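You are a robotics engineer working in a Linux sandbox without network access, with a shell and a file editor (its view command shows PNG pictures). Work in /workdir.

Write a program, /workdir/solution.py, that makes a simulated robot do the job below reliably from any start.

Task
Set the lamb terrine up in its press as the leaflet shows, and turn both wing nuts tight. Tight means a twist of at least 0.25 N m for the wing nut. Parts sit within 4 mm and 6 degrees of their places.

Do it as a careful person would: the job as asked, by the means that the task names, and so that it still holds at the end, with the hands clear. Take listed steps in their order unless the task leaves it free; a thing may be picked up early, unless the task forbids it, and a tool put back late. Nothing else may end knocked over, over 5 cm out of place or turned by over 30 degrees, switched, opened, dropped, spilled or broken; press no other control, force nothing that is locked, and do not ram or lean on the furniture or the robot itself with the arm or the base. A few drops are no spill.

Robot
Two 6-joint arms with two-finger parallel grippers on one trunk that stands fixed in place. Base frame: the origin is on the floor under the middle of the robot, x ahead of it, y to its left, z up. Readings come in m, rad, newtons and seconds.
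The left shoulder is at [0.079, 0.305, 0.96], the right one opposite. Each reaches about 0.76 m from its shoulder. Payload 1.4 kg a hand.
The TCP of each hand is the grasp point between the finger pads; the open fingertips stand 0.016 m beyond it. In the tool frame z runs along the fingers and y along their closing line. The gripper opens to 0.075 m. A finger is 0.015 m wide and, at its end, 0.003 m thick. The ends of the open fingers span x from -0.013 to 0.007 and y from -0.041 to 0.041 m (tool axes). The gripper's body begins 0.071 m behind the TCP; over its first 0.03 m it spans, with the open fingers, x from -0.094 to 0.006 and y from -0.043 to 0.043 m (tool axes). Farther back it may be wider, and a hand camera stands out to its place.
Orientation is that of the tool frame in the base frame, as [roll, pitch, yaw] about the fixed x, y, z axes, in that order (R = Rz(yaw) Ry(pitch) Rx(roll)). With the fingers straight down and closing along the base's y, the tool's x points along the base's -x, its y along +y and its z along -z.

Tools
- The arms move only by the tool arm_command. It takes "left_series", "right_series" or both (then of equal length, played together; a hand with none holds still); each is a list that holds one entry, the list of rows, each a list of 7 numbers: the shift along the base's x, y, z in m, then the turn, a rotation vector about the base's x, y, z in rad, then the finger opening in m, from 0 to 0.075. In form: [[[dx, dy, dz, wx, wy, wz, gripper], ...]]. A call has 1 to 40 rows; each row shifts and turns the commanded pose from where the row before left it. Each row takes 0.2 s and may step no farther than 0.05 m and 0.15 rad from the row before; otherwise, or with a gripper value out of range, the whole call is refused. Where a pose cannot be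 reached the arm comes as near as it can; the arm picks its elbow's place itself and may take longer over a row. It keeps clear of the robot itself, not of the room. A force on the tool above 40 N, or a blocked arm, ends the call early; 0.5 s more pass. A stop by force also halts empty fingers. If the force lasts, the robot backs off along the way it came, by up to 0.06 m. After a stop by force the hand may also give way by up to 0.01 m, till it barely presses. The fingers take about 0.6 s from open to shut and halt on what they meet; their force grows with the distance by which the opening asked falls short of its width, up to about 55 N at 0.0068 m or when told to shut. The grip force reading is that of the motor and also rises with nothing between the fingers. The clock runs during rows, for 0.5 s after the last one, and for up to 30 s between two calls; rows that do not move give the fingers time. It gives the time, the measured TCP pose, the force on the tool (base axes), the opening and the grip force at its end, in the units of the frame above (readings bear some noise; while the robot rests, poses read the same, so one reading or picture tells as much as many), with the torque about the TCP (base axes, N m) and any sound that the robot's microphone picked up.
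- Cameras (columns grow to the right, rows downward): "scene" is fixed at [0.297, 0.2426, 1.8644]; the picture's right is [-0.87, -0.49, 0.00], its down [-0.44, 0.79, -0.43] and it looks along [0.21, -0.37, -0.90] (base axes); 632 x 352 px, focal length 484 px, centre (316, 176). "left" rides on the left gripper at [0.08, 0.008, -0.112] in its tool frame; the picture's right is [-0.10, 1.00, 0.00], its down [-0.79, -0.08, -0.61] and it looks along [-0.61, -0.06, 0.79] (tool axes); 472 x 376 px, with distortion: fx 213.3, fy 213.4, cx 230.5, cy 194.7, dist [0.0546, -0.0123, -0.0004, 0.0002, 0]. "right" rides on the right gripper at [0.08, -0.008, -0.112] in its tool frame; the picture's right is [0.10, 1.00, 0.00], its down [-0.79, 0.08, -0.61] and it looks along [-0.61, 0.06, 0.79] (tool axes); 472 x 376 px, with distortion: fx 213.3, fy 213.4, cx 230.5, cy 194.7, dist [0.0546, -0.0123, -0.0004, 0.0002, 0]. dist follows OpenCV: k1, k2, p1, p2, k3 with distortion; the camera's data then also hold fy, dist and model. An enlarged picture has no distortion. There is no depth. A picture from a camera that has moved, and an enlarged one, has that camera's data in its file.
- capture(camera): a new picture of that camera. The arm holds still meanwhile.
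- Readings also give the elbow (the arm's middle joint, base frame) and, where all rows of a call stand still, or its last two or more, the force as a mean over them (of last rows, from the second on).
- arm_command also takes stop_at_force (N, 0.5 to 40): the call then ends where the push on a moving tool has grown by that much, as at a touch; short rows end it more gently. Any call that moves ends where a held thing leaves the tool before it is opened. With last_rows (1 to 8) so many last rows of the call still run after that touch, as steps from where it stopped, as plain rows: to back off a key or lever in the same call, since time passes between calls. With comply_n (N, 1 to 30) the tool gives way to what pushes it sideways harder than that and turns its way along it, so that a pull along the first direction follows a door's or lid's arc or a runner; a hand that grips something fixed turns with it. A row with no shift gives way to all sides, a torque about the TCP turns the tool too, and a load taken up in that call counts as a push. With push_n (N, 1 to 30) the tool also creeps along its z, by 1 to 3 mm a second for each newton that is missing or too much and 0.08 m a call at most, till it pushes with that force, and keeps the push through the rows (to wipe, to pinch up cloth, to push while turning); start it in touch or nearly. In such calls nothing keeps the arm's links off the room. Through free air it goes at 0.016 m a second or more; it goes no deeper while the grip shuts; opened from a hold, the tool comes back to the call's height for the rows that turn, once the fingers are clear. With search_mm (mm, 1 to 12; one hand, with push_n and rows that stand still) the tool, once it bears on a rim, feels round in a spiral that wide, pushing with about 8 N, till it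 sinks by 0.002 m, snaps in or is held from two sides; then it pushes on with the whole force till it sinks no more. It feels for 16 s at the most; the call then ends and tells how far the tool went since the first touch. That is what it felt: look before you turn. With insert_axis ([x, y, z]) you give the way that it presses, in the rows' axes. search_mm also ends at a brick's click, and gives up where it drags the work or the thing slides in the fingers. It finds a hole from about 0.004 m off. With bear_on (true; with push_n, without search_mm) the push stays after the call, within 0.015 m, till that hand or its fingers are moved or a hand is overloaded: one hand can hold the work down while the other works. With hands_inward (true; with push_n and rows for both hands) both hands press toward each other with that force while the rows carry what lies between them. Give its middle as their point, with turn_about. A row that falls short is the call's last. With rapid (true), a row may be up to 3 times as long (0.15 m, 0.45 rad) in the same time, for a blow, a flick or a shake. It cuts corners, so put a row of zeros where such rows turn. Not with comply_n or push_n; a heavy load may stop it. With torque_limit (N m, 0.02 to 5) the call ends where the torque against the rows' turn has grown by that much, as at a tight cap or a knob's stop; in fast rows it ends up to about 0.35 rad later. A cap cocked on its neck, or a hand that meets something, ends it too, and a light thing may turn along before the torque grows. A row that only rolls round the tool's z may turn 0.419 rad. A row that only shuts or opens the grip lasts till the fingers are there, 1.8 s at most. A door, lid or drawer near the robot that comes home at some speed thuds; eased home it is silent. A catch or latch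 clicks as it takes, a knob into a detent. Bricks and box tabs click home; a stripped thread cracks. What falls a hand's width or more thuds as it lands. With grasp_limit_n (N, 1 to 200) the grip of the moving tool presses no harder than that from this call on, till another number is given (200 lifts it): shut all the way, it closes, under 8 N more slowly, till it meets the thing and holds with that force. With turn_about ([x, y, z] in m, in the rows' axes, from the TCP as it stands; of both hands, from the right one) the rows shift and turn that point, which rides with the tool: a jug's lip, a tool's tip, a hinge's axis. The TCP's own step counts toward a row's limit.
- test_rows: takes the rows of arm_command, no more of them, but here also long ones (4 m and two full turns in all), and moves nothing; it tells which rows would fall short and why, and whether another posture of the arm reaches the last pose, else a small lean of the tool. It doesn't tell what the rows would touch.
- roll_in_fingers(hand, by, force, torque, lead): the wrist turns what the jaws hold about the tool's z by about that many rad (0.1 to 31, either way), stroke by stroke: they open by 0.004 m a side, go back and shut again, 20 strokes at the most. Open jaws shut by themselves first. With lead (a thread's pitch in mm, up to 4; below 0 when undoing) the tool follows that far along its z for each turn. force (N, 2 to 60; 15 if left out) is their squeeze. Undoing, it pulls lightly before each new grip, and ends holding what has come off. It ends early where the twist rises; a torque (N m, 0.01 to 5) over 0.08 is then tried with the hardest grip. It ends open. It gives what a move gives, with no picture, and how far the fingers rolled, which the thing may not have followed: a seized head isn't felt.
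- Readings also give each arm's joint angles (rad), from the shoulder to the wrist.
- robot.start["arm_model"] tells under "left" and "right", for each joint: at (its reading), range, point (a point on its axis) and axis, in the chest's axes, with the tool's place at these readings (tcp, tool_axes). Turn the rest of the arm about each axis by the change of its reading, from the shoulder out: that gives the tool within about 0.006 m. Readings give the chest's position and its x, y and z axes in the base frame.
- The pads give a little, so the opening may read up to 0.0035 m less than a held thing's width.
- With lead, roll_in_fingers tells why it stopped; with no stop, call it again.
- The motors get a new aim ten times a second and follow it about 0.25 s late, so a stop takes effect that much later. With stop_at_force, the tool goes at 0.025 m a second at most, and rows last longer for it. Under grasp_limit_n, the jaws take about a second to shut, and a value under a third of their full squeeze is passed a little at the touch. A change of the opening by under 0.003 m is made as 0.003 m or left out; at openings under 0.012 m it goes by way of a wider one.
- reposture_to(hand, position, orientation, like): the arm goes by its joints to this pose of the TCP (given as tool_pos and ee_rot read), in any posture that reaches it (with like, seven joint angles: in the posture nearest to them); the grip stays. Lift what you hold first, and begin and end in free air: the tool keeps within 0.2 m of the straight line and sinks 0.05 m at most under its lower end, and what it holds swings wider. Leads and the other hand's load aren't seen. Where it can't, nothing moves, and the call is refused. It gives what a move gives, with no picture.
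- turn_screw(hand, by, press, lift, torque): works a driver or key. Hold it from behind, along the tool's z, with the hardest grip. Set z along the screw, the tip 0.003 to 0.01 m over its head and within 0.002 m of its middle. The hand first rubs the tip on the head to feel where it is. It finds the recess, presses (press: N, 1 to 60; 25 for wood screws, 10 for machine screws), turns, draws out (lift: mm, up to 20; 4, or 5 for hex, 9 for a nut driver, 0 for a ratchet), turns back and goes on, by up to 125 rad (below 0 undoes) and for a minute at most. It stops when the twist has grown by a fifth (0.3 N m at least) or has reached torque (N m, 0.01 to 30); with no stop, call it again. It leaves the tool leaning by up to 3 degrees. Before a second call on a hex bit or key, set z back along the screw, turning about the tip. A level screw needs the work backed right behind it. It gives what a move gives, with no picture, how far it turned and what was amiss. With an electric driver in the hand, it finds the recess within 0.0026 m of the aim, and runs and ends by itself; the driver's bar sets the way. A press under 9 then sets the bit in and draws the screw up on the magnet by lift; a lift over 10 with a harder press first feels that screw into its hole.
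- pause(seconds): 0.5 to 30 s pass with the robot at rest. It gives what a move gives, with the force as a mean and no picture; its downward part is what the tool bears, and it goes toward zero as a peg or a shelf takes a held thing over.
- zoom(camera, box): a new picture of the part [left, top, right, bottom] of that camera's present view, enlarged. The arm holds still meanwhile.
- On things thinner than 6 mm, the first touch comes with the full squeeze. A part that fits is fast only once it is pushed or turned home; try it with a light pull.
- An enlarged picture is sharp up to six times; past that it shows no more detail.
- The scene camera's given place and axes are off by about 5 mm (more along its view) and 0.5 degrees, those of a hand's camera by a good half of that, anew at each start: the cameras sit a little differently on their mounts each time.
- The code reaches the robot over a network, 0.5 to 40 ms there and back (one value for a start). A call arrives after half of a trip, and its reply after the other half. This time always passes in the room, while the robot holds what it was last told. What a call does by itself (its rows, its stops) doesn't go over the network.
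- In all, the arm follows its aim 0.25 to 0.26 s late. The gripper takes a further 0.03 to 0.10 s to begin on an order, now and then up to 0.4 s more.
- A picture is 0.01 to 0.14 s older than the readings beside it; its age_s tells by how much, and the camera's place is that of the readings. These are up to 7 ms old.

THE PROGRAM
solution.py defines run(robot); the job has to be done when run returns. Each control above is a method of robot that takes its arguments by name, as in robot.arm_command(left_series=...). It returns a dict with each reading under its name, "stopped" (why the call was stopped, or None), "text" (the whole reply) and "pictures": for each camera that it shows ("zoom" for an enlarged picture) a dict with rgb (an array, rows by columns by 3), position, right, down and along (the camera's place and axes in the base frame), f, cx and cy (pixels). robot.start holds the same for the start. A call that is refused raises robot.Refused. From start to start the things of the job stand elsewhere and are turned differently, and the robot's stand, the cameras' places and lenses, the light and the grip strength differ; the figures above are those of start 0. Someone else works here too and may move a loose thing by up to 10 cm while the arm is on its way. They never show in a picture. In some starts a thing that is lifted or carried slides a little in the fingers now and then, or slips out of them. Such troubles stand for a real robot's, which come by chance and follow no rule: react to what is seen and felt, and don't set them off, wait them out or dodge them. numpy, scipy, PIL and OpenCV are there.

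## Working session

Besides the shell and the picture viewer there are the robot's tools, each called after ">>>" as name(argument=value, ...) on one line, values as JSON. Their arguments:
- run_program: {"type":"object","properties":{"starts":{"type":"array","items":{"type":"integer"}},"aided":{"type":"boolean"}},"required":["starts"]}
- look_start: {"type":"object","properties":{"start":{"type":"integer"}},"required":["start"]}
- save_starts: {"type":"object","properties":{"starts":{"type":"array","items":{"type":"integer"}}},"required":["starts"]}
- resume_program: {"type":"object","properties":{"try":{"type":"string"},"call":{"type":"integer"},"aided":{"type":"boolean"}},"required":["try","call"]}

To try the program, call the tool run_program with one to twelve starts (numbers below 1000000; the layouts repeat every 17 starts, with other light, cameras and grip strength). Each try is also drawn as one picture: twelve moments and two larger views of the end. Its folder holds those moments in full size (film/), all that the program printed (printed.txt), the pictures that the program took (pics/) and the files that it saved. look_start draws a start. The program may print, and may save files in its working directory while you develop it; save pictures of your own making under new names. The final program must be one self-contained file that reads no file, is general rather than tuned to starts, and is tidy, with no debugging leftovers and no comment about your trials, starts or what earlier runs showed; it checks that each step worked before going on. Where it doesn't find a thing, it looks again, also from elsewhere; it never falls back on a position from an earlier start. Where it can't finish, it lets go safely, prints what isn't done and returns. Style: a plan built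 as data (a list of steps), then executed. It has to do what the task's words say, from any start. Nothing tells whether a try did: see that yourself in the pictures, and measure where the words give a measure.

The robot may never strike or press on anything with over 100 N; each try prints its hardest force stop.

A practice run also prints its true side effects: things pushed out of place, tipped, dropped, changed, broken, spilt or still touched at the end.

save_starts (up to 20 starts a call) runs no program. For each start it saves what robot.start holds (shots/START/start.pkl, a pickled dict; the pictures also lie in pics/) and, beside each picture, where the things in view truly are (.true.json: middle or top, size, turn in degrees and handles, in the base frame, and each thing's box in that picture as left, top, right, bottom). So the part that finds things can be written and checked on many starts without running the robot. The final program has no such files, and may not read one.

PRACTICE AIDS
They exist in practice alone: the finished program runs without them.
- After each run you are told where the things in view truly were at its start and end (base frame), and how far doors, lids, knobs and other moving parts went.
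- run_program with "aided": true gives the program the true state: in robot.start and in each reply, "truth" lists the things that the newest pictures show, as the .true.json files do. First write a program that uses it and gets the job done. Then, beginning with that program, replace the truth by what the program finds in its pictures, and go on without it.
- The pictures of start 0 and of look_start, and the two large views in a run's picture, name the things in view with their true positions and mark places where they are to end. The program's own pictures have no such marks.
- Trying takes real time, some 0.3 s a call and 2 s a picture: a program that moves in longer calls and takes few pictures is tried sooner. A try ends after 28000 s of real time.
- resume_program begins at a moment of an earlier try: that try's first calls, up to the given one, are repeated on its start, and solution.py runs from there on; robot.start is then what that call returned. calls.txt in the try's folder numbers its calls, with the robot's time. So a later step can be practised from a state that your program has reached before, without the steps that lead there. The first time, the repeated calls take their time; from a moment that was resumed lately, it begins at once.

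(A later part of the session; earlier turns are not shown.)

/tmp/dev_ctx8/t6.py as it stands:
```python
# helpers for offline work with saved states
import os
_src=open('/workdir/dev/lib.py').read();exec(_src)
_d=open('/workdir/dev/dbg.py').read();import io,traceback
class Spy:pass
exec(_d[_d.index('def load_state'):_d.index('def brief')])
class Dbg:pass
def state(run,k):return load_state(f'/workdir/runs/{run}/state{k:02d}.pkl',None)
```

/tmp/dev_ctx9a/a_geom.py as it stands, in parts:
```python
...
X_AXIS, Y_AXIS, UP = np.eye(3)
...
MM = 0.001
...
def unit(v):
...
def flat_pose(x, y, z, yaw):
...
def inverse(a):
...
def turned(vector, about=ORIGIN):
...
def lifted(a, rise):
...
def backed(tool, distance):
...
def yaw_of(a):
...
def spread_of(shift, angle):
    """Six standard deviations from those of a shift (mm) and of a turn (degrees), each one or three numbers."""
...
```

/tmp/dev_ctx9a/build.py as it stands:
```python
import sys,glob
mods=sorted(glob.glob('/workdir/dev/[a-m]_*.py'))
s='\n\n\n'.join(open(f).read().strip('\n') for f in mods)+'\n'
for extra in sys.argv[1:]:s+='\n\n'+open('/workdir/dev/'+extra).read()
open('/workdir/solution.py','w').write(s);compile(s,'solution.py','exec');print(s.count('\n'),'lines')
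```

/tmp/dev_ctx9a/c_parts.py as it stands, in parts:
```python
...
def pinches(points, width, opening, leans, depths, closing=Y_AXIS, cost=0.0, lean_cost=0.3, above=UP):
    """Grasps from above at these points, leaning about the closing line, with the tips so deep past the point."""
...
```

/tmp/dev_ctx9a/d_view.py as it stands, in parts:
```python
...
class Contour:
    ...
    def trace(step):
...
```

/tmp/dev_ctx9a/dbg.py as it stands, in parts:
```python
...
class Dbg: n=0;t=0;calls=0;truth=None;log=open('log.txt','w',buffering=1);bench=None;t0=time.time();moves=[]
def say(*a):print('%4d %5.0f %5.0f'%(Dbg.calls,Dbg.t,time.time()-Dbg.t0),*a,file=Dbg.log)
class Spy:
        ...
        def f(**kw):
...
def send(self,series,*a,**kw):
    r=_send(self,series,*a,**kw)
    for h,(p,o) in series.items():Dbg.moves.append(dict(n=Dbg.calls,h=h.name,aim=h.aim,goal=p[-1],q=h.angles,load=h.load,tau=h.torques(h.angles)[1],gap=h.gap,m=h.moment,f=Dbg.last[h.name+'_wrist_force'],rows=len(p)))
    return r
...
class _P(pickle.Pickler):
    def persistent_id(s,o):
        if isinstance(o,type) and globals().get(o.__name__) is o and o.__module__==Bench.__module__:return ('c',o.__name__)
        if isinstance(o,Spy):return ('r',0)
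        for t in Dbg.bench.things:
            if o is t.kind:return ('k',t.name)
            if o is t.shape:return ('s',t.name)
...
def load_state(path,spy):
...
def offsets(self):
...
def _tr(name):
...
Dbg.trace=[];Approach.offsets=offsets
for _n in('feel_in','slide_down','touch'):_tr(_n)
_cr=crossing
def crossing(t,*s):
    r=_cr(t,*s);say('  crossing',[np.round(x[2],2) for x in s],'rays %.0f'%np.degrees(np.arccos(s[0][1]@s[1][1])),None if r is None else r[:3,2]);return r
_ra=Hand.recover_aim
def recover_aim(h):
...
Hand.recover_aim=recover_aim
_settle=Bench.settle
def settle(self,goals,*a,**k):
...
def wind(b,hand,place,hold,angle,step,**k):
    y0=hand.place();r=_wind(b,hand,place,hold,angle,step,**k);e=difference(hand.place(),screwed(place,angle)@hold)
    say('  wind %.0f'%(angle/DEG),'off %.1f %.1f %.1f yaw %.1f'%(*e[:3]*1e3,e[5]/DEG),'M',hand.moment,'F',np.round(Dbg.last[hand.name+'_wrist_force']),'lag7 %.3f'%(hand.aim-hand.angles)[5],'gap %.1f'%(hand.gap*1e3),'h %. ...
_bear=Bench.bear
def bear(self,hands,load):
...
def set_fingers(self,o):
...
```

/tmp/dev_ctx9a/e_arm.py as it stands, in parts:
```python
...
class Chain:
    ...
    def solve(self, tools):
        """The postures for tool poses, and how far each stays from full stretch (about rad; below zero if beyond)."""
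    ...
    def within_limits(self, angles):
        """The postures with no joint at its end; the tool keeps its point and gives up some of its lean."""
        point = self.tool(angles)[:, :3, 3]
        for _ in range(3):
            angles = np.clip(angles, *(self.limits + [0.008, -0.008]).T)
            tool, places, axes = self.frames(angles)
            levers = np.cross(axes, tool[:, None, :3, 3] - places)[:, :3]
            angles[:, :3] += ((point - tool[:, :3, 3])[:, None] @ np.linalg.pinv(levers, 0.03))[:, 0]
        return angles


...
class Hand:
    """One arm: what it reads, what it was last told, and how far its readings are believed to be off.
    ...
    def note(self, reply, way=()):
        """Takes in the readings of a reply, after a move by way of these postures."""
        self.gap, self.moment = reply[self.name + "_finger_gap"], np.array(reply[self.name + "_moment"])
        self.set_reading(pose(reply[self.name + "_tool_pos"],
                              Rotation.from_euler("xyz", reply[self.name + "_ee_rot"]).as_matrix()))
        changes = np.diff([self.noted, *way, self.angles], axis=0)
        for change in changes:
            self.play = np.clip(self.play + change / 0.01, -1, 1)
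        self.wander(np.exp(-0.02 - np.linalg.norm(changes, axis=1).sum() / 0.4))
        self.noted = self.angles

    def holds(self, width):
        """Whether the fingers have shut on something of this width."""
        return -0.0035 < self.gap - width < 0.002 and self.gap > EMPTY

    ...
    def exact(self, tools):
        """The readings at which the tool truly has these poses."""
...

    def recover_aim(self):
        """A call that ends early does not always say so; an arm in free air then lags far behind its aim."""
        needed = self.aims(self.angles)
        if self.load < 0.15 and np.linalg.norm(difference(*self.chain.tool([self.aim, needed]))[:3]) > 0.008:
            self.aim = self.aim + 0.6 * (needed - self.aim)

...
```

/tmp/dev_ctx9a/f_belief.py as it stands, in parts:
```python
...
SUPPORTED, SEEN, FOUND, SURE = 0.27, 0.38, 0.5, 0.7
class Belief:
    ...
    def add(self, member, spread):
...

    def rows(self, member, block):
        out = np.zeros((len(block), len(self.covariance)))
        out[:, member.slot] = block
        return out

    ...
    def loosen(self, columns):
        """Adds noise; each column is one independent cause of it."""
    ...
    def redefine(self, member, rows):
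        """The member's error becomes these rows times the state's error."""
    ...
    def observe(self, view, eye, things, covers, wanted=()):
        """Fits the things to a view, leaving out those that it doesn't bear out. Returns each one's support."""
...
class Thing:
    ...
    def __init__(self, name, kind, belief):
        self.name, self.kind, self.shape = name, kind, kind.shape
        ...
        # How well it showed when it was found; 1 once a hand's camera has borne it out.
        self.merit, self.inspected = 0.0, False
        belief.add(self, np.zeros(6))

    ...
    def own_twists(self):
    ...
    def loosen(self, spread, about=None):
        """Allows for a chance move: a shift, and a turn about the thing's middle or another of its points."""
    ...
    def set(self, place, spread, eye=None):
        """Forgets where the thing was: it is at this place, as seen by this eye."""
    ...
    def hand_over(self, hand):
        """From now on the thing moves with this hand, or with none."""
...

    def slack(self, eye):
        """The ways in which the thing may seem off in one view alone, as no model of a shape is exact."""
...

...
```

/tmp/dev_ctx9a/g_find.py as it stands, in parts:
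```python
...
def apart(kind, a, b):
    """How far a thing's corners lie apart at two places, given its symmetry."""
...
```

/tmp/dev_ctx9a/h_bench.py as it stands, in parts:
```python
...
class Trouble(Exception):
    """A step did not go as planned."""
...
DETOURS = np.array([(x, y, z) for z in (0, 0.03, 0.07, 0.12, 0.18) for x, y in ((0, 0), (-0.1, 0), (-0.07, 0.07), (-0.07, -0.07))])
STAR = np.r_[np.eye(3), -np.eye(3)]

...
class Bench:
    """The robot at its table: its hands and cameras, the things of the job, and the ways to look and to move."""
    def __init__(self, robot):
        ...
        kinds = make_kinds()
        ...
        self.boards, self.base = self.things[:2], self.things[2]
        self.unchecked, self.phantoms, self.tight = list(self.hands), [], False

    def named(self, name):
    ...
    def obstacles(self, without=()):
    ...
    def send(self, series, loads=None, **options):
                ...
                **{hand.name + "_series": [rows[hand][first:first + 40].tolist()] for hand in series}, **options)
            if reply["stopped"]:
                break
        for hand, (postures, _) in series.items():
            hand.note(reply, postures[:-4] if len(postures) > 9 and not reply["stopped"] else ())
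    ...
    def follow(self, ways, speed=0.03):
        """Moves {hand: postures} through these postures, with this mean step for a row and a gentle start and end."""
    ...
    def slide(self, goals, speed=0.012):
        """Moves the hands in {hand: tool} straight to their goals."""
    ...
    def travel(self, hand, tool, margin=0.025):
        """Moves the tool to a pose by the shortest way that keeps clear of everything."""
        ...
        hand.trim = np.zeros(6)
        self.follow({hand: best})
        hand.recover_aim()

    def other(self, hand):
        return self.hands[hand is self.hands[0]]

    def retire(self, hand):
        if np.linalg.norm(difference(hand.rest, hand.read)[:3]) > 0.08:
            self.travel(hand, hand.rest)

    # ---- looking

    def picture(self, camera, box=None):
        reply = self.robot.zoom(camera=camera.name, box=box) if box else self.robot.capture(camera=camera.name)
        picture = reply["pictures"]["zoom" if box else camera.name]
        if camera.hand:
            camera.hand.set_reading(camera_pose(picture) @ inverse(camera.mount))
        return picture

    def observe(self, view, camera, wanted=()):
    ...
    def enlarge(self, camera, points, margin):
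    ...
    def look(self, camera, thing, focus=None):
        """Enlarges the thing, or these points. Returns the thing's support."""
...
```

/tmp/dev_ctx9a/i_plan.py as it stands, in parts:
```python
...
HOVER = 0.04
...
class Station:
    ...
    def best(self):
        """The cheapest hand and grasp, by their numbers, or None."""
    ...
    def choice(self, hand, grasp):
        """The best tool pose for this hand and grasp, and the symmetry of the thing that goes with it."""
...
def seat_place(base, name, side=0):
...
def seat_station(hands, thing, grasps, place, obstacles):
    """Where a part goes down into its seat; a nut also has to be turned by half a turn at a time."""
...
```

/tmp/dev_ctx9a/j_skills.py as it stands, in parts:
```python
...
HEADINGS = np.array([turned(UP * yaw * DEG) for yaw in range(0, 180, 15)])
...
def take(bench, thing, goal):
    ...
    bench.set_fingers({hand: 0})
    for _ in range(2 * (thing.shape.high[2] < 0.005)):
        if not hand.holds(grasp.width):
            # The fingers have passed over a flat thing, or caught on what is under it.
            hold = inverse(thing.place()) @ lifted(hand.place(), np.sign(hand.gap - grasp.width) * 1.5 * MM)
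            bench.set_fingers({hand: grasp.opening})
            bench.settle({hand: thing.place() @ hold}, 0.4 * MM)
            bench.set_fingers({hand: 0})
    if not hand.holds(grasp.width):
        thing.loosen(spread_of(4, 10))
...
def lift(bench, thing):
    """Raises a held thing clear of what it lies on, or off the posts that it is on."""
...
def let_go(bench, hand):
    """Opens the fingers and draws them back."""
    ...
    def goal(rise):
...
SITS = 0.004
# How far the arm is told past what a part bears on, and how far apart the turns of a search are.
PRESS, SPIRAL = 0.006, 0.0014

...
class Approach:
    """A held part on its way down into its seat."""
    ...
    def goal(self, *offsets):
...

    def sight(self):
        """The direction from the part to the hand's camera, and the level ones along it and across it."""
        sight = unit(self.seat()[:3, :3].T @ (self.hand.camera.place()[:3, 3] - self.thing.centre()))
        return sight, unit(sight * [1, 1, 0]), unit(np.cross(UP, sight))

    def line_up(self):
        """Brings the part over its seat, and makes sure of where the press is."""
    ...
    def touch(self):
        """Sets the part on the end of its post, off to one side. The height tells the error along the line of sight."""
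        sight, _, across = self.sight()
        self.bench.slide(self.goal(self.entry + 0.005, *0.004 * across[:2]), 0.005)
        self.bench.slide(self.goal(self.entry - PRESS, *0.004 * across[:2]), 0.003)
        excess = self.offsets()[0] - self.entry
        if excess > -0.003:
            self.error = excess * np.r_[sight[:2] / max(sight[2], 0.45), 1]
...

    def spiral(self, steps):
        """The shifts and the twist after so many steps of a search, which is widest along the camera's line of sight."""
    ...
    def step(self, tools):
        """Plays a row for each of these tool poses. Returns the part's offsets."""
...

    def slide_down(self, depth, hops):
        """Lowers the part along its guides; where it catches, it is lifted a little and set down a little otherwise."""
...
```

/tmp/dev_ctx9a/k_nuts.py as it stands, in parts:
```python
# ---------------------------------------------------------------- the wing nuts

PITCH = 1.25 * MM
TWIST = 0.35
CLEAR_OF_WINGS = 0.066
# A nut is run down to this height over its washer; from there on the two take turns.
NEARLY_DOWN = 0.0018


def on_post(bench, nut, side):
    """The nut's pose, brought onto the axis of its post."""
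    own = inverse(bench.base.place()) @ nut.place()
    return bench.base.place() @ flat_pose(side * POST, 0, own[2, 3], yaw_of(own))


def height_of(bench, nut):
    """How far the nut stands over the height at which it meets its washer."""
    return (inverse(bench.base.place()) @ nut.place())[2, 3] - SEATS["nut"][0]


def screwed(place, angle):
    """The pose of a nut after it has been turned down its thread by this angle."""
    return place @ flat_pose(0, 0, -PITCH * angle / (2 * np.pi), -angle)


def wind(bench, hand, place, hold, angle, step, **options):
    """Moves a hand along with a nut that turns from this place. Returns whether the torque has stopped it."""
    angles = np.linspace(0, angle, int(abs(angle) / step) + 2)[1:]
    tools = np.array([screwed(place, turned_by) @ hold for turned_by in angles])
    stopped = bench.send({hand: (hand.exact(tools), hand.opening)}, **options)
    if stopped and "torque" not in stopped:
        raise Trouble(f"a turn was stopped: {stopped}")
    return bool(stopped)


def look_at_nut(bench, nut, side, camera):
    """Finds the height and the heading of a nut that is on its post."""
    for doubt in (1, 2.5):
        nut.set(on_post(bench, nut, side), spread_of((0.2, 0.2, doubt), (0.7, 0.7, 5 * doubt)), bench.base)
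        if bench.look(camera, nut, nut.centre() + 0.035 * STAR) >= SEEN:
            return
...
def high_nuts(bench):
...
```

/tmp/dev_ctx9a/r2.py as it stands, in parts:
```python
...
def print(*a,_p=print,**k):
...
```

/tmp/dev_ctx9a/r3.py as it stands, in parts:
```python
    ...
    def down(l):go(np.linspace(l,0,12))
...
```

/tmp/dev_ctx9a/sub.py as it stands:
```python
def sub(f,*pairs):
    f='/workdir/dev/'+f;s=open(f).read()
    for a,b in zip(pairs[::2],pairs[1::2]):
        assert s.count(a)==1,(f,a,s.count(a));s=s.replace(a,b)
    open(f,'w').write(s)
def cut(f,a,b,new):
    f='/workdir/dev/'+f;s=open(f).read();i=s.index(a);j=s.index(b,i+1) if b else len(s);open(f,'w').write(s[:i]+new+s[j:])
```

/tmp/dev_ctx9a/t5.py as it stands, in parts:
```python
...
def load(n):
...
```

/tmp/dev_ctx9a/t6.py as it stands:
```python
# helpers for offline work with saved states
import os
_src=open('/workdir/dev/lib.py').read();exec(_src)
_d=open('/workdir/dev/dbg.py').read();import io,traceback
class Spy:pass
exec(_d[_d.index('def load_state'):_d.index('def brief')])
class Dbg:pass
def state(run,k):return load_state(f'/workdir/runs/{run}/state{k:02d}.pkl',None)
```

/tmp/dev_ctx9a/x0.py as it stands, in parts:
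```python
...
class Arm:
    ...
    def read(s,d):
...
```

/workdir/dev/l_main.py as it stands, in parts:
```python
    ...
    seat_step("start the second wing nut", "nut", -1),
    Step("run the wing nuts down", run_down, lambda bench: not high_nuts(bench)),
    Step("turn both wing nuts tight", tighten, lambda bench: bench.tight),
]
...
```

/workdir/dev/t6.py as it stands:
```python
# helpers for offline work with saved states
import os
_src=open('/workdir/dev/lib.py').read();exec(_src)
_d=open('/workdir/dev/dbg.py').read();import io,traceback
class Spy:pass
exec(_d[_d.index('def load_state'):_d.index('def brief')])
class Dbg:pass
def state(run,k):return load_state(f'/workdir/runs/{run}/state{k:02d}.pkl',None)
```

View /tmp/v.png

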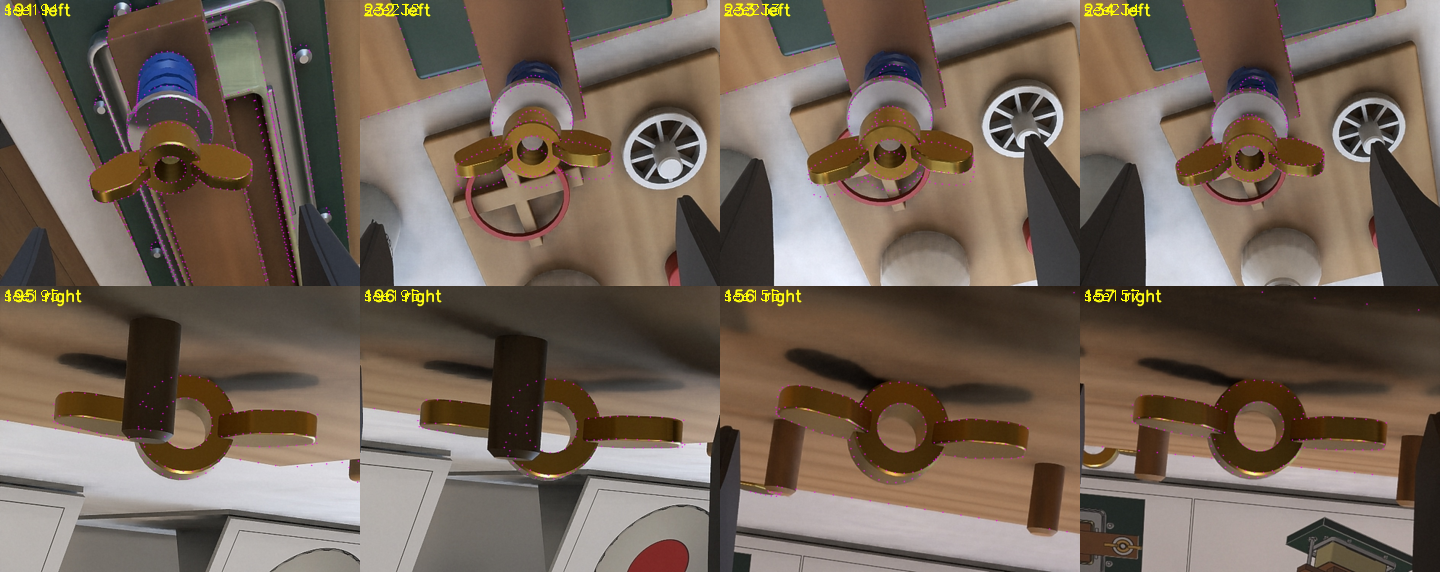

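```bash
cd /workdir/dev && cat > /tmp/tt.py <<'E'
exec(open('/workdir/dev/t6.py').read())
np.set_printoptions(precision=3,suppress=True,linewidth=200)
for s,a,e in [(13,663,675),(7,906,912),(7,333,338)]:
    b=state(f'022_start{s}',99)[0];M=[m for m in pickle.load(open(f'/workdir/runs/022_start{s}/moves.pkl','rb')) if a<=m['n']<=e]
    for m in M:
        h=[x for x in b.hands if x.name==m['h']][0];print(m['n'],m['h'][0],m['rows'],m['aim'],(m['aim']-m['q'])*1e3//1,np.round(m['f']))
    print()
print(h.chain.straight)
E
python /tmp/tt.py; sed -n '665,668p' ../runs/022_start13/calls.txt; grep -n "0.1[0-9]*" /dev/null; ls ../runs/022_start13 | grep -vE "see|look|state"
```

```text
663 r 20 [ 0.777  0.566  0.194 -0.764  0.004  1.581] [ -9.  15. -14.   3.   2.   8.] [-0.  1.  1.]
666 r 2 [ 0.777  0.566  0.194 -0.764  0.004  1.581] [ -7.  12. -14.   1.   0.   6.] [ 0. -1.  0.]
667 r 31 [ 0.956  0.374  0.912 -1.877 -0.678 -0.768] [  16.  -29.   74. -121.  -74. -239.] [ 2.  1. -1.]
669 r 4 [ 0.908  0.462  0.886 -1.976 -0.654 -0.714] [   6.    7.   30.  -54.  -34. -102.] [-1. -1.  1.]
671 r 3 [ 0.911  0.467  0.913 -2.02  -0.681 -0.786] [   8.    5.   26.  -45.  -38. -109.] [1. 0. 1.]
672 r 2 [ 0.914  0.467  0.915 -2.02  -0.692 -0.785] [  12.    5.   16.  -30.  -45. -107.] [ 0.  0. -2.]
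673 r 2 [ 0.918  0.467  0.907 -2.008 -0.699 -0.785] [  11.    3.   17.  -33.  -41. -102.] [ 1. -1.  1.]
674 r 2 [ 0.918  0.466  0.906 -2.009 -0.698 -0.785] [  13.    4.   15.  -36.  -42. -104.] [ 1. -0. -0.]
675 r 3 [ 0.886  0.527  0.879 -2.063 -0.679 -0.752] [  3.  10.  15. -40. -29. -93.] [-2. -1.  1.]

906 l 5 [-0.566  0.682 -0.632 -0.043 -0.209 -1.682] [ 14. -45.  10.   1.   4. -18.] [-7.  4. -3.]
907 l 2 [-0.566  0.682 -0.632 -0.043 -0.209 -1.682] [ 15. -42.   7.   4.   3. -18.] [-1. -0. -1.]
909 l 45 [-0.046  0.383 -0.196 -0.18   0.17   1.459] [ 23.  28. -93.  85.  -3. -14.] [ 2. -1.  0.]
912 l 4 [-0.03   0.387 -0.039 -0.349  0.178  1.427] [  6.  20. -32.  29.   5. -16.] [1. 0. 1.]

333 r 2 [ 0.2    1.089 -0.38  -0.757  0.299 -1.716] [ 4. 11. -6.  1. -6. -2.] [2. 0. 2.]
334 r 7 [ 0.201  1.013 -0.418 -0.656  0.308 -1.716] [  3. -17.   1.  -6.   3.  -2.] [ 3.  1. -2.]
336 r 7 [ 0.429  1.163 -0.745 -0.562  0.258 -1.966] [  3.  20. -28.   1.   2.  -7.] [-0.  0.  1.]
337 r 2 [ 0.43   1.181 -0.776 -0.543  0.255 -1.967] [  2.   2. -21.   0.   6.  -1.] [-2. -1. -1.]

-1.3305712587476777
665 872.5 s zoom
666 880.2 s arm_command
667 886.1 s arm_command
668 886.1 s zoom
calls.txt
film
film.png
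log.txt
moves.pkl
pics
printed.txt
solution.py
```

```bash
cd /workdir/dev && cat > /tmp/tt.py <<'E'
exec(open('/workdir/dev/t6.py').read())
np.set_printoptions(precision=3,suppress=True,linewidth=200)
for s,a,e in [(7,815,835),(7,895,906),(8,802,812),(8,848,860)]:
    b=state(f'022_start{s}',99)[0];M=[m for m in pickle.load(open(f'/workdir/runs/022_start{s}/moves.pkl','rb')) if a<=m['n']<=e]
    T={int(l.split()[0]):float(l.split()[1]) for l in open(f'/workdir/runs/022_start{s}/calls.txt') if l[0].isdigit()}
    for m in M:
        if m['rows']>2:print(m['n'],m['h'][0],m['rows'],'%.1f'%(T[m['n']]-T[m['n']-1]-.5-.2*m['rows']),m['aim'],((m['aim']-m['q'])*1e3//1).astype(int),'%.0f'%(m['gap']*1e3))
    print()
for s in (7,12,2,8,13):
    M=pickle.load(open(f'/workdir/runs/022_start{s}/moves.pkl','rb'));Q=np.array([m['q'] for m in M]);print(Q.min(0),Q.max(0))
    T={int(l.split()[0]):float(l.split()[1]) for l in open(f'/workdir/runs/022_start{s}/calls.txt') if l[0].isdigit()}
    print([(m['n'],m['rows'],round(d,1)) for m in M if m['n']>1 and (d:=T[m['n']]-T[m['n']-1]-.5-.2*((m['rows']-1)%40+1))<-.1])
E
python /tmp/tt.py
```

```text
816 l 39 0.1 [-0.561  0.739 -0.757 -0.065  0.167  1.45 ] [  6  -3  15 -10  -3  -1] 66
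819 l 5 0.5 [-0.543  0.691 -0.514 -0.182  0.162  1.435] [ 8 -4  9 -8 -6 -7] 66
823 l 32 0.0 [-0.586  0.691 -0.51  -0.144 -0.188 -1.678] [  5 -17  33 -27  17 -13] 42
826 l 23 -0.0 [-0.552  0.704 -0.538 -0.165  0.162  1.438] [  4  -5  20 -11  -1   5] 66
831 l 32 0.0 [-0.585  0.686 -0.504 -0.146 -0.19  -1.672] [  1 -22  28 -19  19  -9] 42
834 l 23 -0.0 [-0.551  0.703 -0.531 -0.171  0.162  1.438] [  9  -4  19 -12  -4  -3] 66

895 l 32 0.2 [-0.584  0.672 -0.464 -0.172 -0.184 -1.677] [  8 -31  47 -28   7 -14] 42
898 l 23 0.0 [-0.551  0.697 -0.504 -0.194  0.161  1.435] [ 13 -14  37 -16  -4  -3] 66
903 l 32 0.2 [-0.581  0.667 -0.452 -0.183 -0.188 -1.68 ] [  7 -30  46 -29  17 -14] 42
906 l 5 -0.3 [-0.566  0.682 -0.632 -0.043 -0.209 -1.682] [ 14 -45  10   1   4 -18] 66

804 l 45 -8.0 [-0.015  0.475 -0.337 -0.157  0.142  1.284] [-3 -1 -1 -2  6 11] 66
807 l 5 0.2 [-0.012  0.48  -0.176 -0.327  0.158  1.272] [ -4   5   8 -12   3  -1] 66
811 l 30 0.1 [-0.071  0.488 -0.174 -0.264 -0.183 -1.639] [ -8   5   5  -7  22 -10] 42

851 l 32 0.0 [-0.07   0.493 -0.152 -0.287 -0.184 -1.634] [ -4  12  18 -19  16 -13] 42
852 l 3 -0.0 [-0.067  0.48  -0.171 -0.269 -0.201 -1.621] [-2 -2  4 -8  4  2] 42
854 l 23 0.1 [-0.011  0.487 -0.176 -0.296  0.155  1.461] [ -6   3  22 -25   3   6] 66
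859 l 32 0.0 [-0.069  0.493 -0.151 -0.29  -0.187 -1.64 ] [ -8  11  19 -24  20 -11] 42
860 l 3 0.2 [-0.057  0.472 -0.198 -0.237 -0.209 -1.635] [0 0 0 0 0 0] 0

[-1.442 -0.175 -0.94  -3.042 -0.751 -1.969] [ 1.433  1.248  1.158 -0.039  1.031  1.734]
[(397, 1, -0.1), (805, 1, -0.1), (906, 5, -0.3), (1072, 32, -5.9), (1084, 33, -6.0)]
[-1.465 -0.044 -0.749 -2.339 -1.168 -1.775] [ 1.43   1.213  0.989 -0.043  0.705  1.904]
[(1023, 32, -6.0)]
[-1.477 -0.279 -0.882 -2.653 -0.969 -1.922] [ 1.43   1.215  1.245 -0.039  0.836  1.844]
[(1365, 32, -4.0), (1378, 9, -1.3)]
[-1.431 -0.036 -0.798 -2.425 -0.813 -1.81 ] [ 1.438  1.263  1.025 -0.04   1.04   1.888]
[(1040, 32, -5.3)]
[-1.445 -0.209 -0.96  -2.515 -0.819 -1.846] [ 1.426  1.28   1.051 -0.131  0.605  1.787]
[(667, 31, -0.8), (1151, 9, -1.3), (1164, 32, -4.3), (1177, 9, -1.4)]
```

```bash
cd /workdir/dev
cat > /tmp/ed.py <<'E'
exec(open('/workdir/dev/sub.py').read())
sub('e_arm.py','''        self.gap, self.moment = reply[self.name + "_finger_gap"], np.array(reply[self.name + "_moment"])
''','''        self.gap, self.joints = reply[self.name + "_finger_gap"], reply[self.name + "_joint angles"]
''',
'-0.0035 < self.gap - width < 0.002 and','-0.0035 < self.gap - width < 0.002 + 0.04 * width and',
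'self.limits + [0.008, -0.008]','self.limits + [0.015, -0.015]')
cut('e_arm.py','    def recover_aim(self):','    def rows(self','')
sub('h_bench.py','''            if reply["stopped"]:
                break
''','''            lags = [reply[hand.name + "_tool_pos"] - hand.chain.tool(aims[hand][:first + 40][-1])[:3, 3] for hand in series]
            if reply["stopped"] or np.linalg.norm(lags) > 0.03:
                break
''',
'''        self.follow({hand: best})
        hand.recover_aim()
''','''        self.follow({hand: best})
        for slack in (FRICTION, 3 * FRICTION, 3 * FRICTION):
            if self.recover_aim(hand, slack):
                self.follow({hand: best[np.linalg.norm(best - hand.angles, axis=1).argmin() + 2:] if len(best) else best})

    def recover_aim(self, hand, slack):
        """What an arm is told drifts from the sum of its rows, and a call may end early without a word.

        In free air this shows as a lag. If that is over the slack, the aim is given anew. Returns whether it was."""
        aim = hand.aims(hand.angles)
        if np.abs(hand.aim - aim).max() < slack:
            return False
        hand.aim = hand.chain.within_limits(aim[None])[0]
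        tool = hand.chain.tool(hand.aim)
        with contextlib.suppress(self.robot.Refused):
            hand.note(self.robot.reposture_to(hand=hand.name, position=tool[:3, 3].tolist(), like=list(hand.joints),
                                              orientation=Rotation.from_matrix(tool[:3, :3]).as_euler("xyz").tolist()))
        return True
''',
'''                self.follow({hand: best[np.linalg.norm(best - hand.angles, axis=1).argmin() + 2:] if len(best) else best})
''','''                self.follow({hand: best[min(np.linalg.norm(best - hand.angles, axis=1).argmin() + 2, len(best) - 1):]})
''',
'''STAR = np.r_''','''# By about this angle friction keeps a joint from its aim.
FRICTION = 0.018
STAR = np.r_''')
sub('j_skills.py','''    for _ in range(2 * (thing.shape.high[2] < 0.005)):
        if not hand.holds(grasp.width):
            # The fingers have passed over a flat thing, or caught on what is under it.
            hold = inverse(thing.place()) @ lifted(hand.place(), np.sign(hand.gap - grasp.width) * 1.5 * MM)
            bench.set_fingers({hand: grasp.opening})
            bench.settle({hand: thing.place() @ hold}, 0.4 * MM)
            bench.set_fingers({hand: 0})
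''','''    for _ in range(2 * thing.kind.small):
        if hand.holds(grasp.width):
            break
        # The fingers have passed over the thing, or caught on what is under it.
        lying, hold = thing.place(), inverse(thing.place()) @ backed(hand.place(), np.sign(hand.gap - grasp.width) * 1.8 * MM)
        bench.set_fingers({hand: grasp.opening})
        thing.loosen(spread_of((1, 1, 0.2), (1, 1, 3)))
        if bench.look(hand.camera, thing) < SEEN or apart(thing.kind, thing.place(), lying) > 0.004:
            break
        bench.settle({hand: thing.place() @ hold}, 0.4 * MM)
        bench.set_fingers({hand: 0})
''',
'''# How far the arm is told past what a part bears on, and how far apart the turns of a search are.
PRESS, SPIRAL = 0.006, 0.0014''','''# How far the arm is told past what a part bears on.
PRESS = 0.006''',
'''    def sight(self):
        """The direction from the part to the hand's camera, and the level ones along it and across it."""
        sight = unit(self.seat()[:3, :3].T @ (self.hand.camera.place()[:3, 3] - self.thing.centre()))
        return sight, unit(sight * [1, 1, 0]), unit(np.cross(UP, sight))

''','',
'''        sight, _, across = self.sight()
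''','''        sight = unit(self.seat()[:3, :3].T @ (self.hand.camera.place()[:3, 3] - self.thing.centre()))
        across = unit(np.cross(UP, sight))
''','if excess > -0.003:','if excess > -0.0007:')
cut('j_skills.py','    def spiral(self, steps):','    def slide_down(','''    def step(self, tools, press=0.0):
        """Plays a row for each of these tool poses, pressing down with this weight (kg). Returns the part's offsets."""
        hand = self.hand
        stopped = self.bench.send({hand: (hand.exact(np.array(tools)), hand.opening)}, hand.load - press)
        if stopped:
            raise Trouble(f"the {self.thing.name} is stuck: {stopped}")
        return self.offsets()

    def steer(self, wanted, gain):
        """Trims the aim by a share of what the part is off these shifts and this twist."""
        hand, (height, aside) = self.hand, self.offsets()
        miss = hand.exact(self.tool(height, *wanted)) - hand.exact(self.tool(height, *aside))
        hand.trim = np.clip(hand.trim + gain * miss, -0.07, 0.07)

    def feel_in(self, depth):
        """Lowers the part to this height in small steps, and rubs it in wherever it bears on a rim."""
        told = height = self.offsets()[0]
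        centre, trim = np.zeros(3), self.hand.trim
        while height > depth:
            told -= 0.0013
            if told > height - PRESS:
                height = self.step([self.tool(told, *centre)])[0]
                self.steer(centre, 0.5)
                continue
            self.hand.trim = trim
            if not self.rub(centre):
                return False
            height, centre = self.offsets()
            told, self.hand.trim = height - PRESS / 2, trim
        return True

    def rub(self, centre):
        """Strokes the part to and fro over a rim, in turning directions and ever farther. Returns whether it has sunk.

        The part drags behind its aim, which therefore leads it by as much as the strokes have fallen short."""
        random, level = self.bench.belief.random, self.offsets()[0]
        angle, lead, last = random.uniform(0, 2 * np.pi), 0.004, centre
        for radius in np.linspace(0.002, 0.0045, 26):
            angle += np.pi + random.normal(0.3, 0.3)
            twist = 0 if self.thing.kind.small else random.normal() * 0.6 / self.thing.shape.size
            way = np.array([np.cos(angle), np.sin(angle), twist])
            aims = np.linspace(last, centre + (radius + lead) * way, 6)[1:]
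            height, aside = self.step([self.tool(level - 0.002, *aim) for aim in aims], 0.22)
            if height < level - 0.0019:
                return True
            lead, last = np.clip(lead + 0.4 * (radius - (aside - centre)[:2] @ way[:2]), 0, 0.009), aims[-1]
            self.steer(centre + radius * way, 0.25)
        return False

''')
sub('f_belief.py','self.merit, self.inspected = 0.0, False','self.merit, self.inspected, self.wound = 0.0, False, 0.0')
open('k_nuts.py','w').write('''# ---------------------------------------------------------------- the wing nuts

# The thread's pitch, and how far a nut goes down on it until it meets its washer.
PITCH, THREAD = 1.25 * MM, 0.0078
TWIST = 0.45
WING_GRIPS = pinches([UP * 0.014], 0.043, 0.066, range(-30, 31, 10), [0.011], X_AXIS, lean_cost=0.05)


def height_of(nut):
    """How far a nut stands over its washer, going by the angle that it has been wound down."""
    return THREAD - PITCH * nut.wound / (2 * np.pi)


def on_post(bench, nut):
    """The pose that a nut has on its post."""
    seat = seat_place(bench.base.place(), "nut", *nut.seat)
    return seat @ flat_pose(0, 0, max(height_of(nut), -MM), yaw_of(inverse(seat) @ nut.place()))


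def screwed(place, angle):
    """The pose of a nut after it has been turned down its thread by this angle."""
    return place @ flat_pose(0, 0, -PITCH * angle / (2 * np.pi), -angle)


def wind(bench, hand, place, hold, angle, step, **options):
    """Moves a hand along with a nut that turns from this place. Returns whether the torque has stopped it."""
    angles = np.linspace(0, angle, int(abs(angle) / step) + 2)[1:]
    tools = np.array([screwed(place, turned_by) @ hold for turned_by in angles])
    stopped = bench.send({hand: (hand.exact(tools), hand.opening)}, **options)
    if stopped and "torque" not in stopped:
        raise Trouble(f"a turn was stopped: {stopped}")
    return bool(stopped)


def look_at_nut(bench, nut, camera):
    """Finds the heading of a nut that is on its post."""
    expected = on_post(bench, nut)
    for doubt, wanted in ((1, FOUND), (3, SEEN)):
        nut.set(expected, spread_of((0.2, 0.2, 0.7 * doubt), (0.7, 0.7, 5 * doubt)), bench.base)
        if bench.look(camera, nut, nut.centre() + 0.035 * STAR) >= wanted:
            return
        camera.hand.loosen(2)
    view = bench.enlarge(camera, nut.centre() + 0.035 * STAR, 0.006)
    for heading in HEADINGS[1:]:
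        nut.set(expected @ heading, spread_of((0.2, 0.2, 1), (0.7, 0.7, 8)), bench.base)
        if bench.observe(view, camera, [nut]).get(nut, 0.0) >= FOUND:
            return
    raise Trouble("the nut doesn't show on its post")


def start_nut(bench, nut, side):
    """Sets the held nut on its post and turns it until a light pull shows that the thread has it."""
    hand = nut.hand
    for _ in range(5):
        way = Approach(bench, nut, side)
        way.line_up()
        way.aim()
        if way.feel_in(way.entry - 0.002) or way.offsets()[0] < way.entry + 0.001:
            bench.bear([hand], -0.3)
            wind(bench, hand, nut.place(), inverse(nut.pose), np.pi, 0.08, torque_limit=TWIST)
            height = way.offsets()[0]
            bench.bear([hand], 0.7)
            if way.offsets()[0] < height + 0.004:
                nut.seat, nut.wound = (side,), np.pi
                bench.bear([hand], 0.0)
                let_go(bench, hand)
                return look_at_nut(bench, nut, hand.camera)
        hand.load = nut.kind.load
        lift(bench, nut)
    raise Trouble("the thread doesn't take the nut")


def turn_nut(bench, nut, strokes):
    """Turns a nut by so many half turns at most. Returns whether it has withstood the twist without going on."""
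    station = seat_station(bench.hands, nut, WING_GRIPS, seat_place(bench.base.place(), "nut", *nut.seat),
                           bench.obstacles([nut]))
    if not station.best():
        raise Trouble("no hand can turn the nut")
    hand, grip = bench.hands[station.best()[0]], WING_GRIPS[station.best()[1]]
    sweep = station.choice(*station.best())[1] @ turned(UP * -np.pi / 2)

    def swept(place):
        """How far a pose of the nut is turned back from the middle of the wrist's sweep."""
        return yaw_of(inverse(bench.base.place() @ sweep) @ place)

    def wrist():
        return swept(hand.place() @ inverse(grip.tool))

    def nut_near(angle):
        """Of the nut's two like poses, the one that is nearer to this angle of the sweep."""
        place = on_post(bench, nut)
        return place @ turned(UP * np.pi * round((angle - swept(place)) / np.pi))

    bench.retire(bench.other(hand))
    bench.set_fingers({hand: grip.opening})
    bench.travel(hand, backed(nut_near(0.12) @ grip.tool, HOVER))
    bench.look(hand.camera, bench.base)
    look_at_nut(bench, nut, hand.camera)
    bench.slide({hand: nut_near(wrist()) @ grip.tool})
    for _ in range(strokes):
        back = swept(nut_near(0.12)) - wrist()
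        if abs(back) > 0.3:
            wind(bench, hand, screwed(nut_near(0.12), back), grip.tool, -back, 0.14)
            bench.recover_aim(hand, 1.5 * FRICTION)
        look_at_nut(bench, nut, hand.camera)
        place = nut_near(wrist())
        bench.settle({hand: place @ grip.tool}, 1.5 * MM, 3)
        bench.set_fingers({hand: 0})
        if not hand.holds(grip.width):
            raise Trouble("the fingers missed the nut's wings")
        try:
            stopped = wind(bench, hand, place, grip.tool, max(swept(place) + np.pi / 2, 0.4), 0.1, torque_limit=TWIST)
        finally:
            angle = swept(place) - wrist()
            nut.pose, nut.wound = screwed(place, angle), nut.wound + angle
        bench.bear([hand], 0.0)
        bench.set_fingers({hand: grip.opening})
        if stopped:
            break
    bench.slide({hand: backed(hand.place(), HOVER)})
    return stopped and angle < 0.5


def run_down(bench):
    """Winds each nut down to a turn or so over its washer."""
    for nut in bench.named("nut"):
        strokes = int(2 * height_of(nut) / PITCH) - 1
        if strokes > 0:
            turn_nut(bench, nut, strokes)
    bench.finished.add(run_down)


def tighten(bench):
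    """Gives the nuts half a turn each, the higher one first, so that the beam stays level, until neither goes on."""
    for _ in range(12):
        if all([turn_nut(bench, nut, 1) for nut in sorted(bench.named("nut"), key=height_of, reverse=True)]):
            return bench.finished.add(tighten)
''')
sub('h_bench.py','self.unchecked, self.phantoms, self.tight = list(self.hands), [], False','self.unchecked, self.phantoms, self.finished = list(self.hands), [], set()')
sub('l_main.py','lambda bench: not high_nuts(bench)','lambda bench: run_down in bench.finished','lambda bench: bench.tight','lambda bench: tighten in bench.finished')
cut('dbg.py','_ra=Hand.recover_aim','_settle=','''_ra=Bench.recover_aim
def recover_aim(b,h,s):
    lag=h.aim-h.aims(h.angles);q=h.angles;n=Dbg.calls;r=_ra(b,h,s)
    if r:say('RESYNC',h.name,(lag*1e3).round(),'moved',((h.angles-q)*1e3).round(),'' if Dbg.calls>n else 'REFUSED')
    return r
Bench.recover_aim=recover_aim
''')
sub('dbg.py',"m=h.moment,","m=Dbg.last[h.name+'_moment'],","'M',hand.moment,","'M',np.array(Dbg.last[hand.name+'_moment']),",
"'h %.1f'%(height_of(b,min(b.named('nut'),key=lambda n:np.linalg.norm(n.centre()-place[:3,3])))*1e3)","'h %.1f'%(height_of(min(b.named('nut'),key=lambda n:np.linalg.norm(n.centre()-place[:3,3])))*1e3)",
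"for _n in('feel_in','slide_down','touch'):_tr(_n)","""for _n in('feel_in','slide_down','touch'):_tr(_n)
_rub=Approach.rub
def rub(self,c):
    n=len(Dbg.trace);r=_rub(self,c);T=Dbg.trace[n::2];say('  rub',r,len(T),' '.join('%.1f(%.0f,%.0f)'%(h*1e3,*s[:2]*1e3) for h,s in T+Dbg.trace[-1:]));return r
Approach.rub=rub""",
"        if isinstance(o,Spy):return ('r',0)","        if isinstance(o,Spy):return ('r',0)\n        if callable(o) and getattr(o,'__name__','') in('run_down','tighten'):return ('c',o.__name__)")
E
python /tmp/ed.py; python - <<'E'
import pickle
D=pickle.load(open('/workdir/shots/0/start.pkl','rb'));print([k for k in D])
E
grep -n "def apart" -A6 *.py | head -12; grep -n "moment\|hand_over" [a-l]_*.py
```

```text
['stopped', 'text', 't', 'left_tool_pos', 'left_ee_rot', 'left_wrist_force', 'left_moment', 'left_finger_gap', 'left_grip_force', 'left_joint angles', 'left_elbow', 'right_tool_pos', 'right_ee_rot', 'right_wrist_force', 'right_moment', 'right_finger_gap', 'right_grip_force', 'right_joint angles', 'right_elbow', 'chest position', 'chest axes', 'pictures', 'arm_model']
g_find.py:74:def apart(kind, a, b):
g_find.py-75-    """How far a thing's corners lie apart at two places, given its symmetry."""
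g_find.py-76-    return np.linalg.norm(apply(a @ kind.symmetries, kind.shape.hull) - apply(b, kind.shape.hull), axis=2).mean(1).min()
g_find.py-77-
g_find.py-78-
g_find.py-79-def refine(kind, view, camera, place, spread, solids, random):
g_find.py-80-    """The place drawn onto the view's edges, and its support there."""
f_belief.py:141:    def hand_over(self, hand):
j_skills.py:162:    thing.hand_over(None)
```

```bash
cd /workdir/dev && cat > /tmp/ed.py <<'E'
exec(open('/workdir/dev/sub.py').read())
cut('f_belief.py','    def hand_over(self, hand):','    def slack(self, eye):','''    def release(self):
        """The thing stays where the hand has brought it."""
        place, twists = self.place(), self.twists()
        self.hand.held, self.hand.load = None, 0.0
        self.hand, self.pose = None, place
        self.belief.redefine(self, np.linalg.solve(self.own_twists(), twists))

''')
sub('j_skills.py','''    thing.hand_over(None)
    hand.held, hand.load = None, 0.0
''','''    thing.release()
''')
E
python /tmp/ed.py; cat > r7.py <<'E'
WALL=1500
def true_nut(b,nut):
    tr=[x for x in Dbg.truth or [] if x['name']=='wing nut']
    return np.round(np.array(min(tr,key=lambda x:np.linalg.norm(x['centre']-nut.centre()))['centre'])*1e3) if tr else None
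def run(robot):
    spy=Spy(robot)
    try:
        b=load_state('/workdir/runs/023_start12/state00.pkl',spy)[0];b.finished=set()
        for t in b.things:t.wound=0.0
        for h in b.hands:h.note(robot.start)
        nut=[n for n in b.named('nut') if n.hand][0];hand=nut.hand
        for trial in range(10):
            way=Approach(b,nut,-1);way.line_up();b.recover_aim(hand,0);way.aim();a=trial*2.4;c=(0.002+0.001*(trial>4))*np.array([np.cos(a),np.sin(a),0])
            way.error=way.error+c;b.settle(way.goal(way.entry+0.003),0.7*MM);t0=Dbg.t
            r=way.feel_in(way.entry-0.002)
            say('TRIAL',r,c*1e3,'%.0fs'%(Dbg.t-t0),'true',true_nut(b,nut))
            b.bear([hand],nut.kind.load);lift(b,nut)
        start_nut(b,nut,-1);say('true',true_nut(b,nut));turn_nut(b,nut,4);say('true',true_nut(b,nut),height_of(nut))
    except BaseException as e:say('END',traceback.format_exc()[-700:])
E
python build.py dbg.py r7.py; grep STATE ../runs/023_start12/log.txt
```

```text
2850 lines
 212   332   588 STATE 0 call 212
```

>>> resume_program(try="023_start12", call=212, aided=true)

```text
start 12: the program ran to its end; ended at 867 s after 469 calls; force stops 0; side effects: none; picture: runs/024_start12/film.png
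truly, at the start (base frame, m): press base middle [0.582, 0.051, 0.816], turned 94.0 degrees; drip pan middle [0.42, 0.215, 0.748], turned -90.0 degrees; terrine mould middle [0.305, 0.22, 0.77], turned -90.0 degrees; pressing plate middle [0.365, 0.073, 0.758], turned 0.0 degrees; press beam middle [0.433, -0.125, 0.748], turned -90.0 degrees; press spring middle [0.422, 0.023, 0.745], turned 95.0 degrees; thick washer middle [0.365, -0.16, 0.749], turned 90.0 degrees; press spring middle [0.367, -0.016, 0.755], turned -99.0 degrees; thick washer middle [0.365, -0.22, 0.749], turned 90.0 degrees; wing nut middle [0.293, -0.1, 0.748], turned 151.0 degrees; wing nut middle [0.309, -0.243, 0.748], turned 124.0 degrees; spout cap middle [0.292, 0.46, 0.748], turned 90.0 degrees; shaker lid middle [0.377, 0.468, 0.766], turned 90.0 degrees; mixing wheel middle [0.292, 0.375, 0.754], turned 90.0 degrees; press parts board middle [0.365, -0.125, 0.743], turned -90.0 degrees; drying board middle [0.337, 0.42, 0.739], turned -90.0 degrees
truly, at the end (base frame, m): press base middle [0.322, 0.171, 0.826], turned 91.0 degrees; drip pan middle [0.578, -0.192, 0.738], turned -179.0 degrees; terrine mould middle [0.449, 0.213, 0.77], turned -90.0 degrees; pressing plate middle [0.585, 0.276, 0.748], turned 23.0 degrees; press beam middle [0.433, -0.125, 0.748], turned -90.0 degrees; press spring middle [0.422, 0.023, 0.745], turned 95.0 degrees; thick washer middle [0.365, -0.16, 0.749], turned 90.0 degrees; thick washer middle [0.365, -0.22, 0.749], turned 90.0 degrees; wing nut middle [0.293, -0.1, 0.748], turned 151.0 degrees; wing nut middle [0.323, 0.063, 0.916], turned 131.0 degrees; mould board middle [0.365, 0.175, 0.735], turned -90.0 degrees; press parts board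 middle [0.365, -0.125, 0.743], turned -90.0 degrees; mixing wheel middle [0.292, 0.375, 0.754], turned 90.0 degrees; sealing ring middle [0.377, 0.375, 0.75], turned 90.0 degrees; shaker beaker middle [0.48, 0.37, 0.796], turned -90.0 degrees; tea towel middle [0.388, -0.429, 0.759], its own corners [[0.537, -0.384, 0.737], [0.4, -0.407, 0.737], [0.268, -0.503, 0.748], [0.359, -0.442, 0.788]], 19% lying open
```

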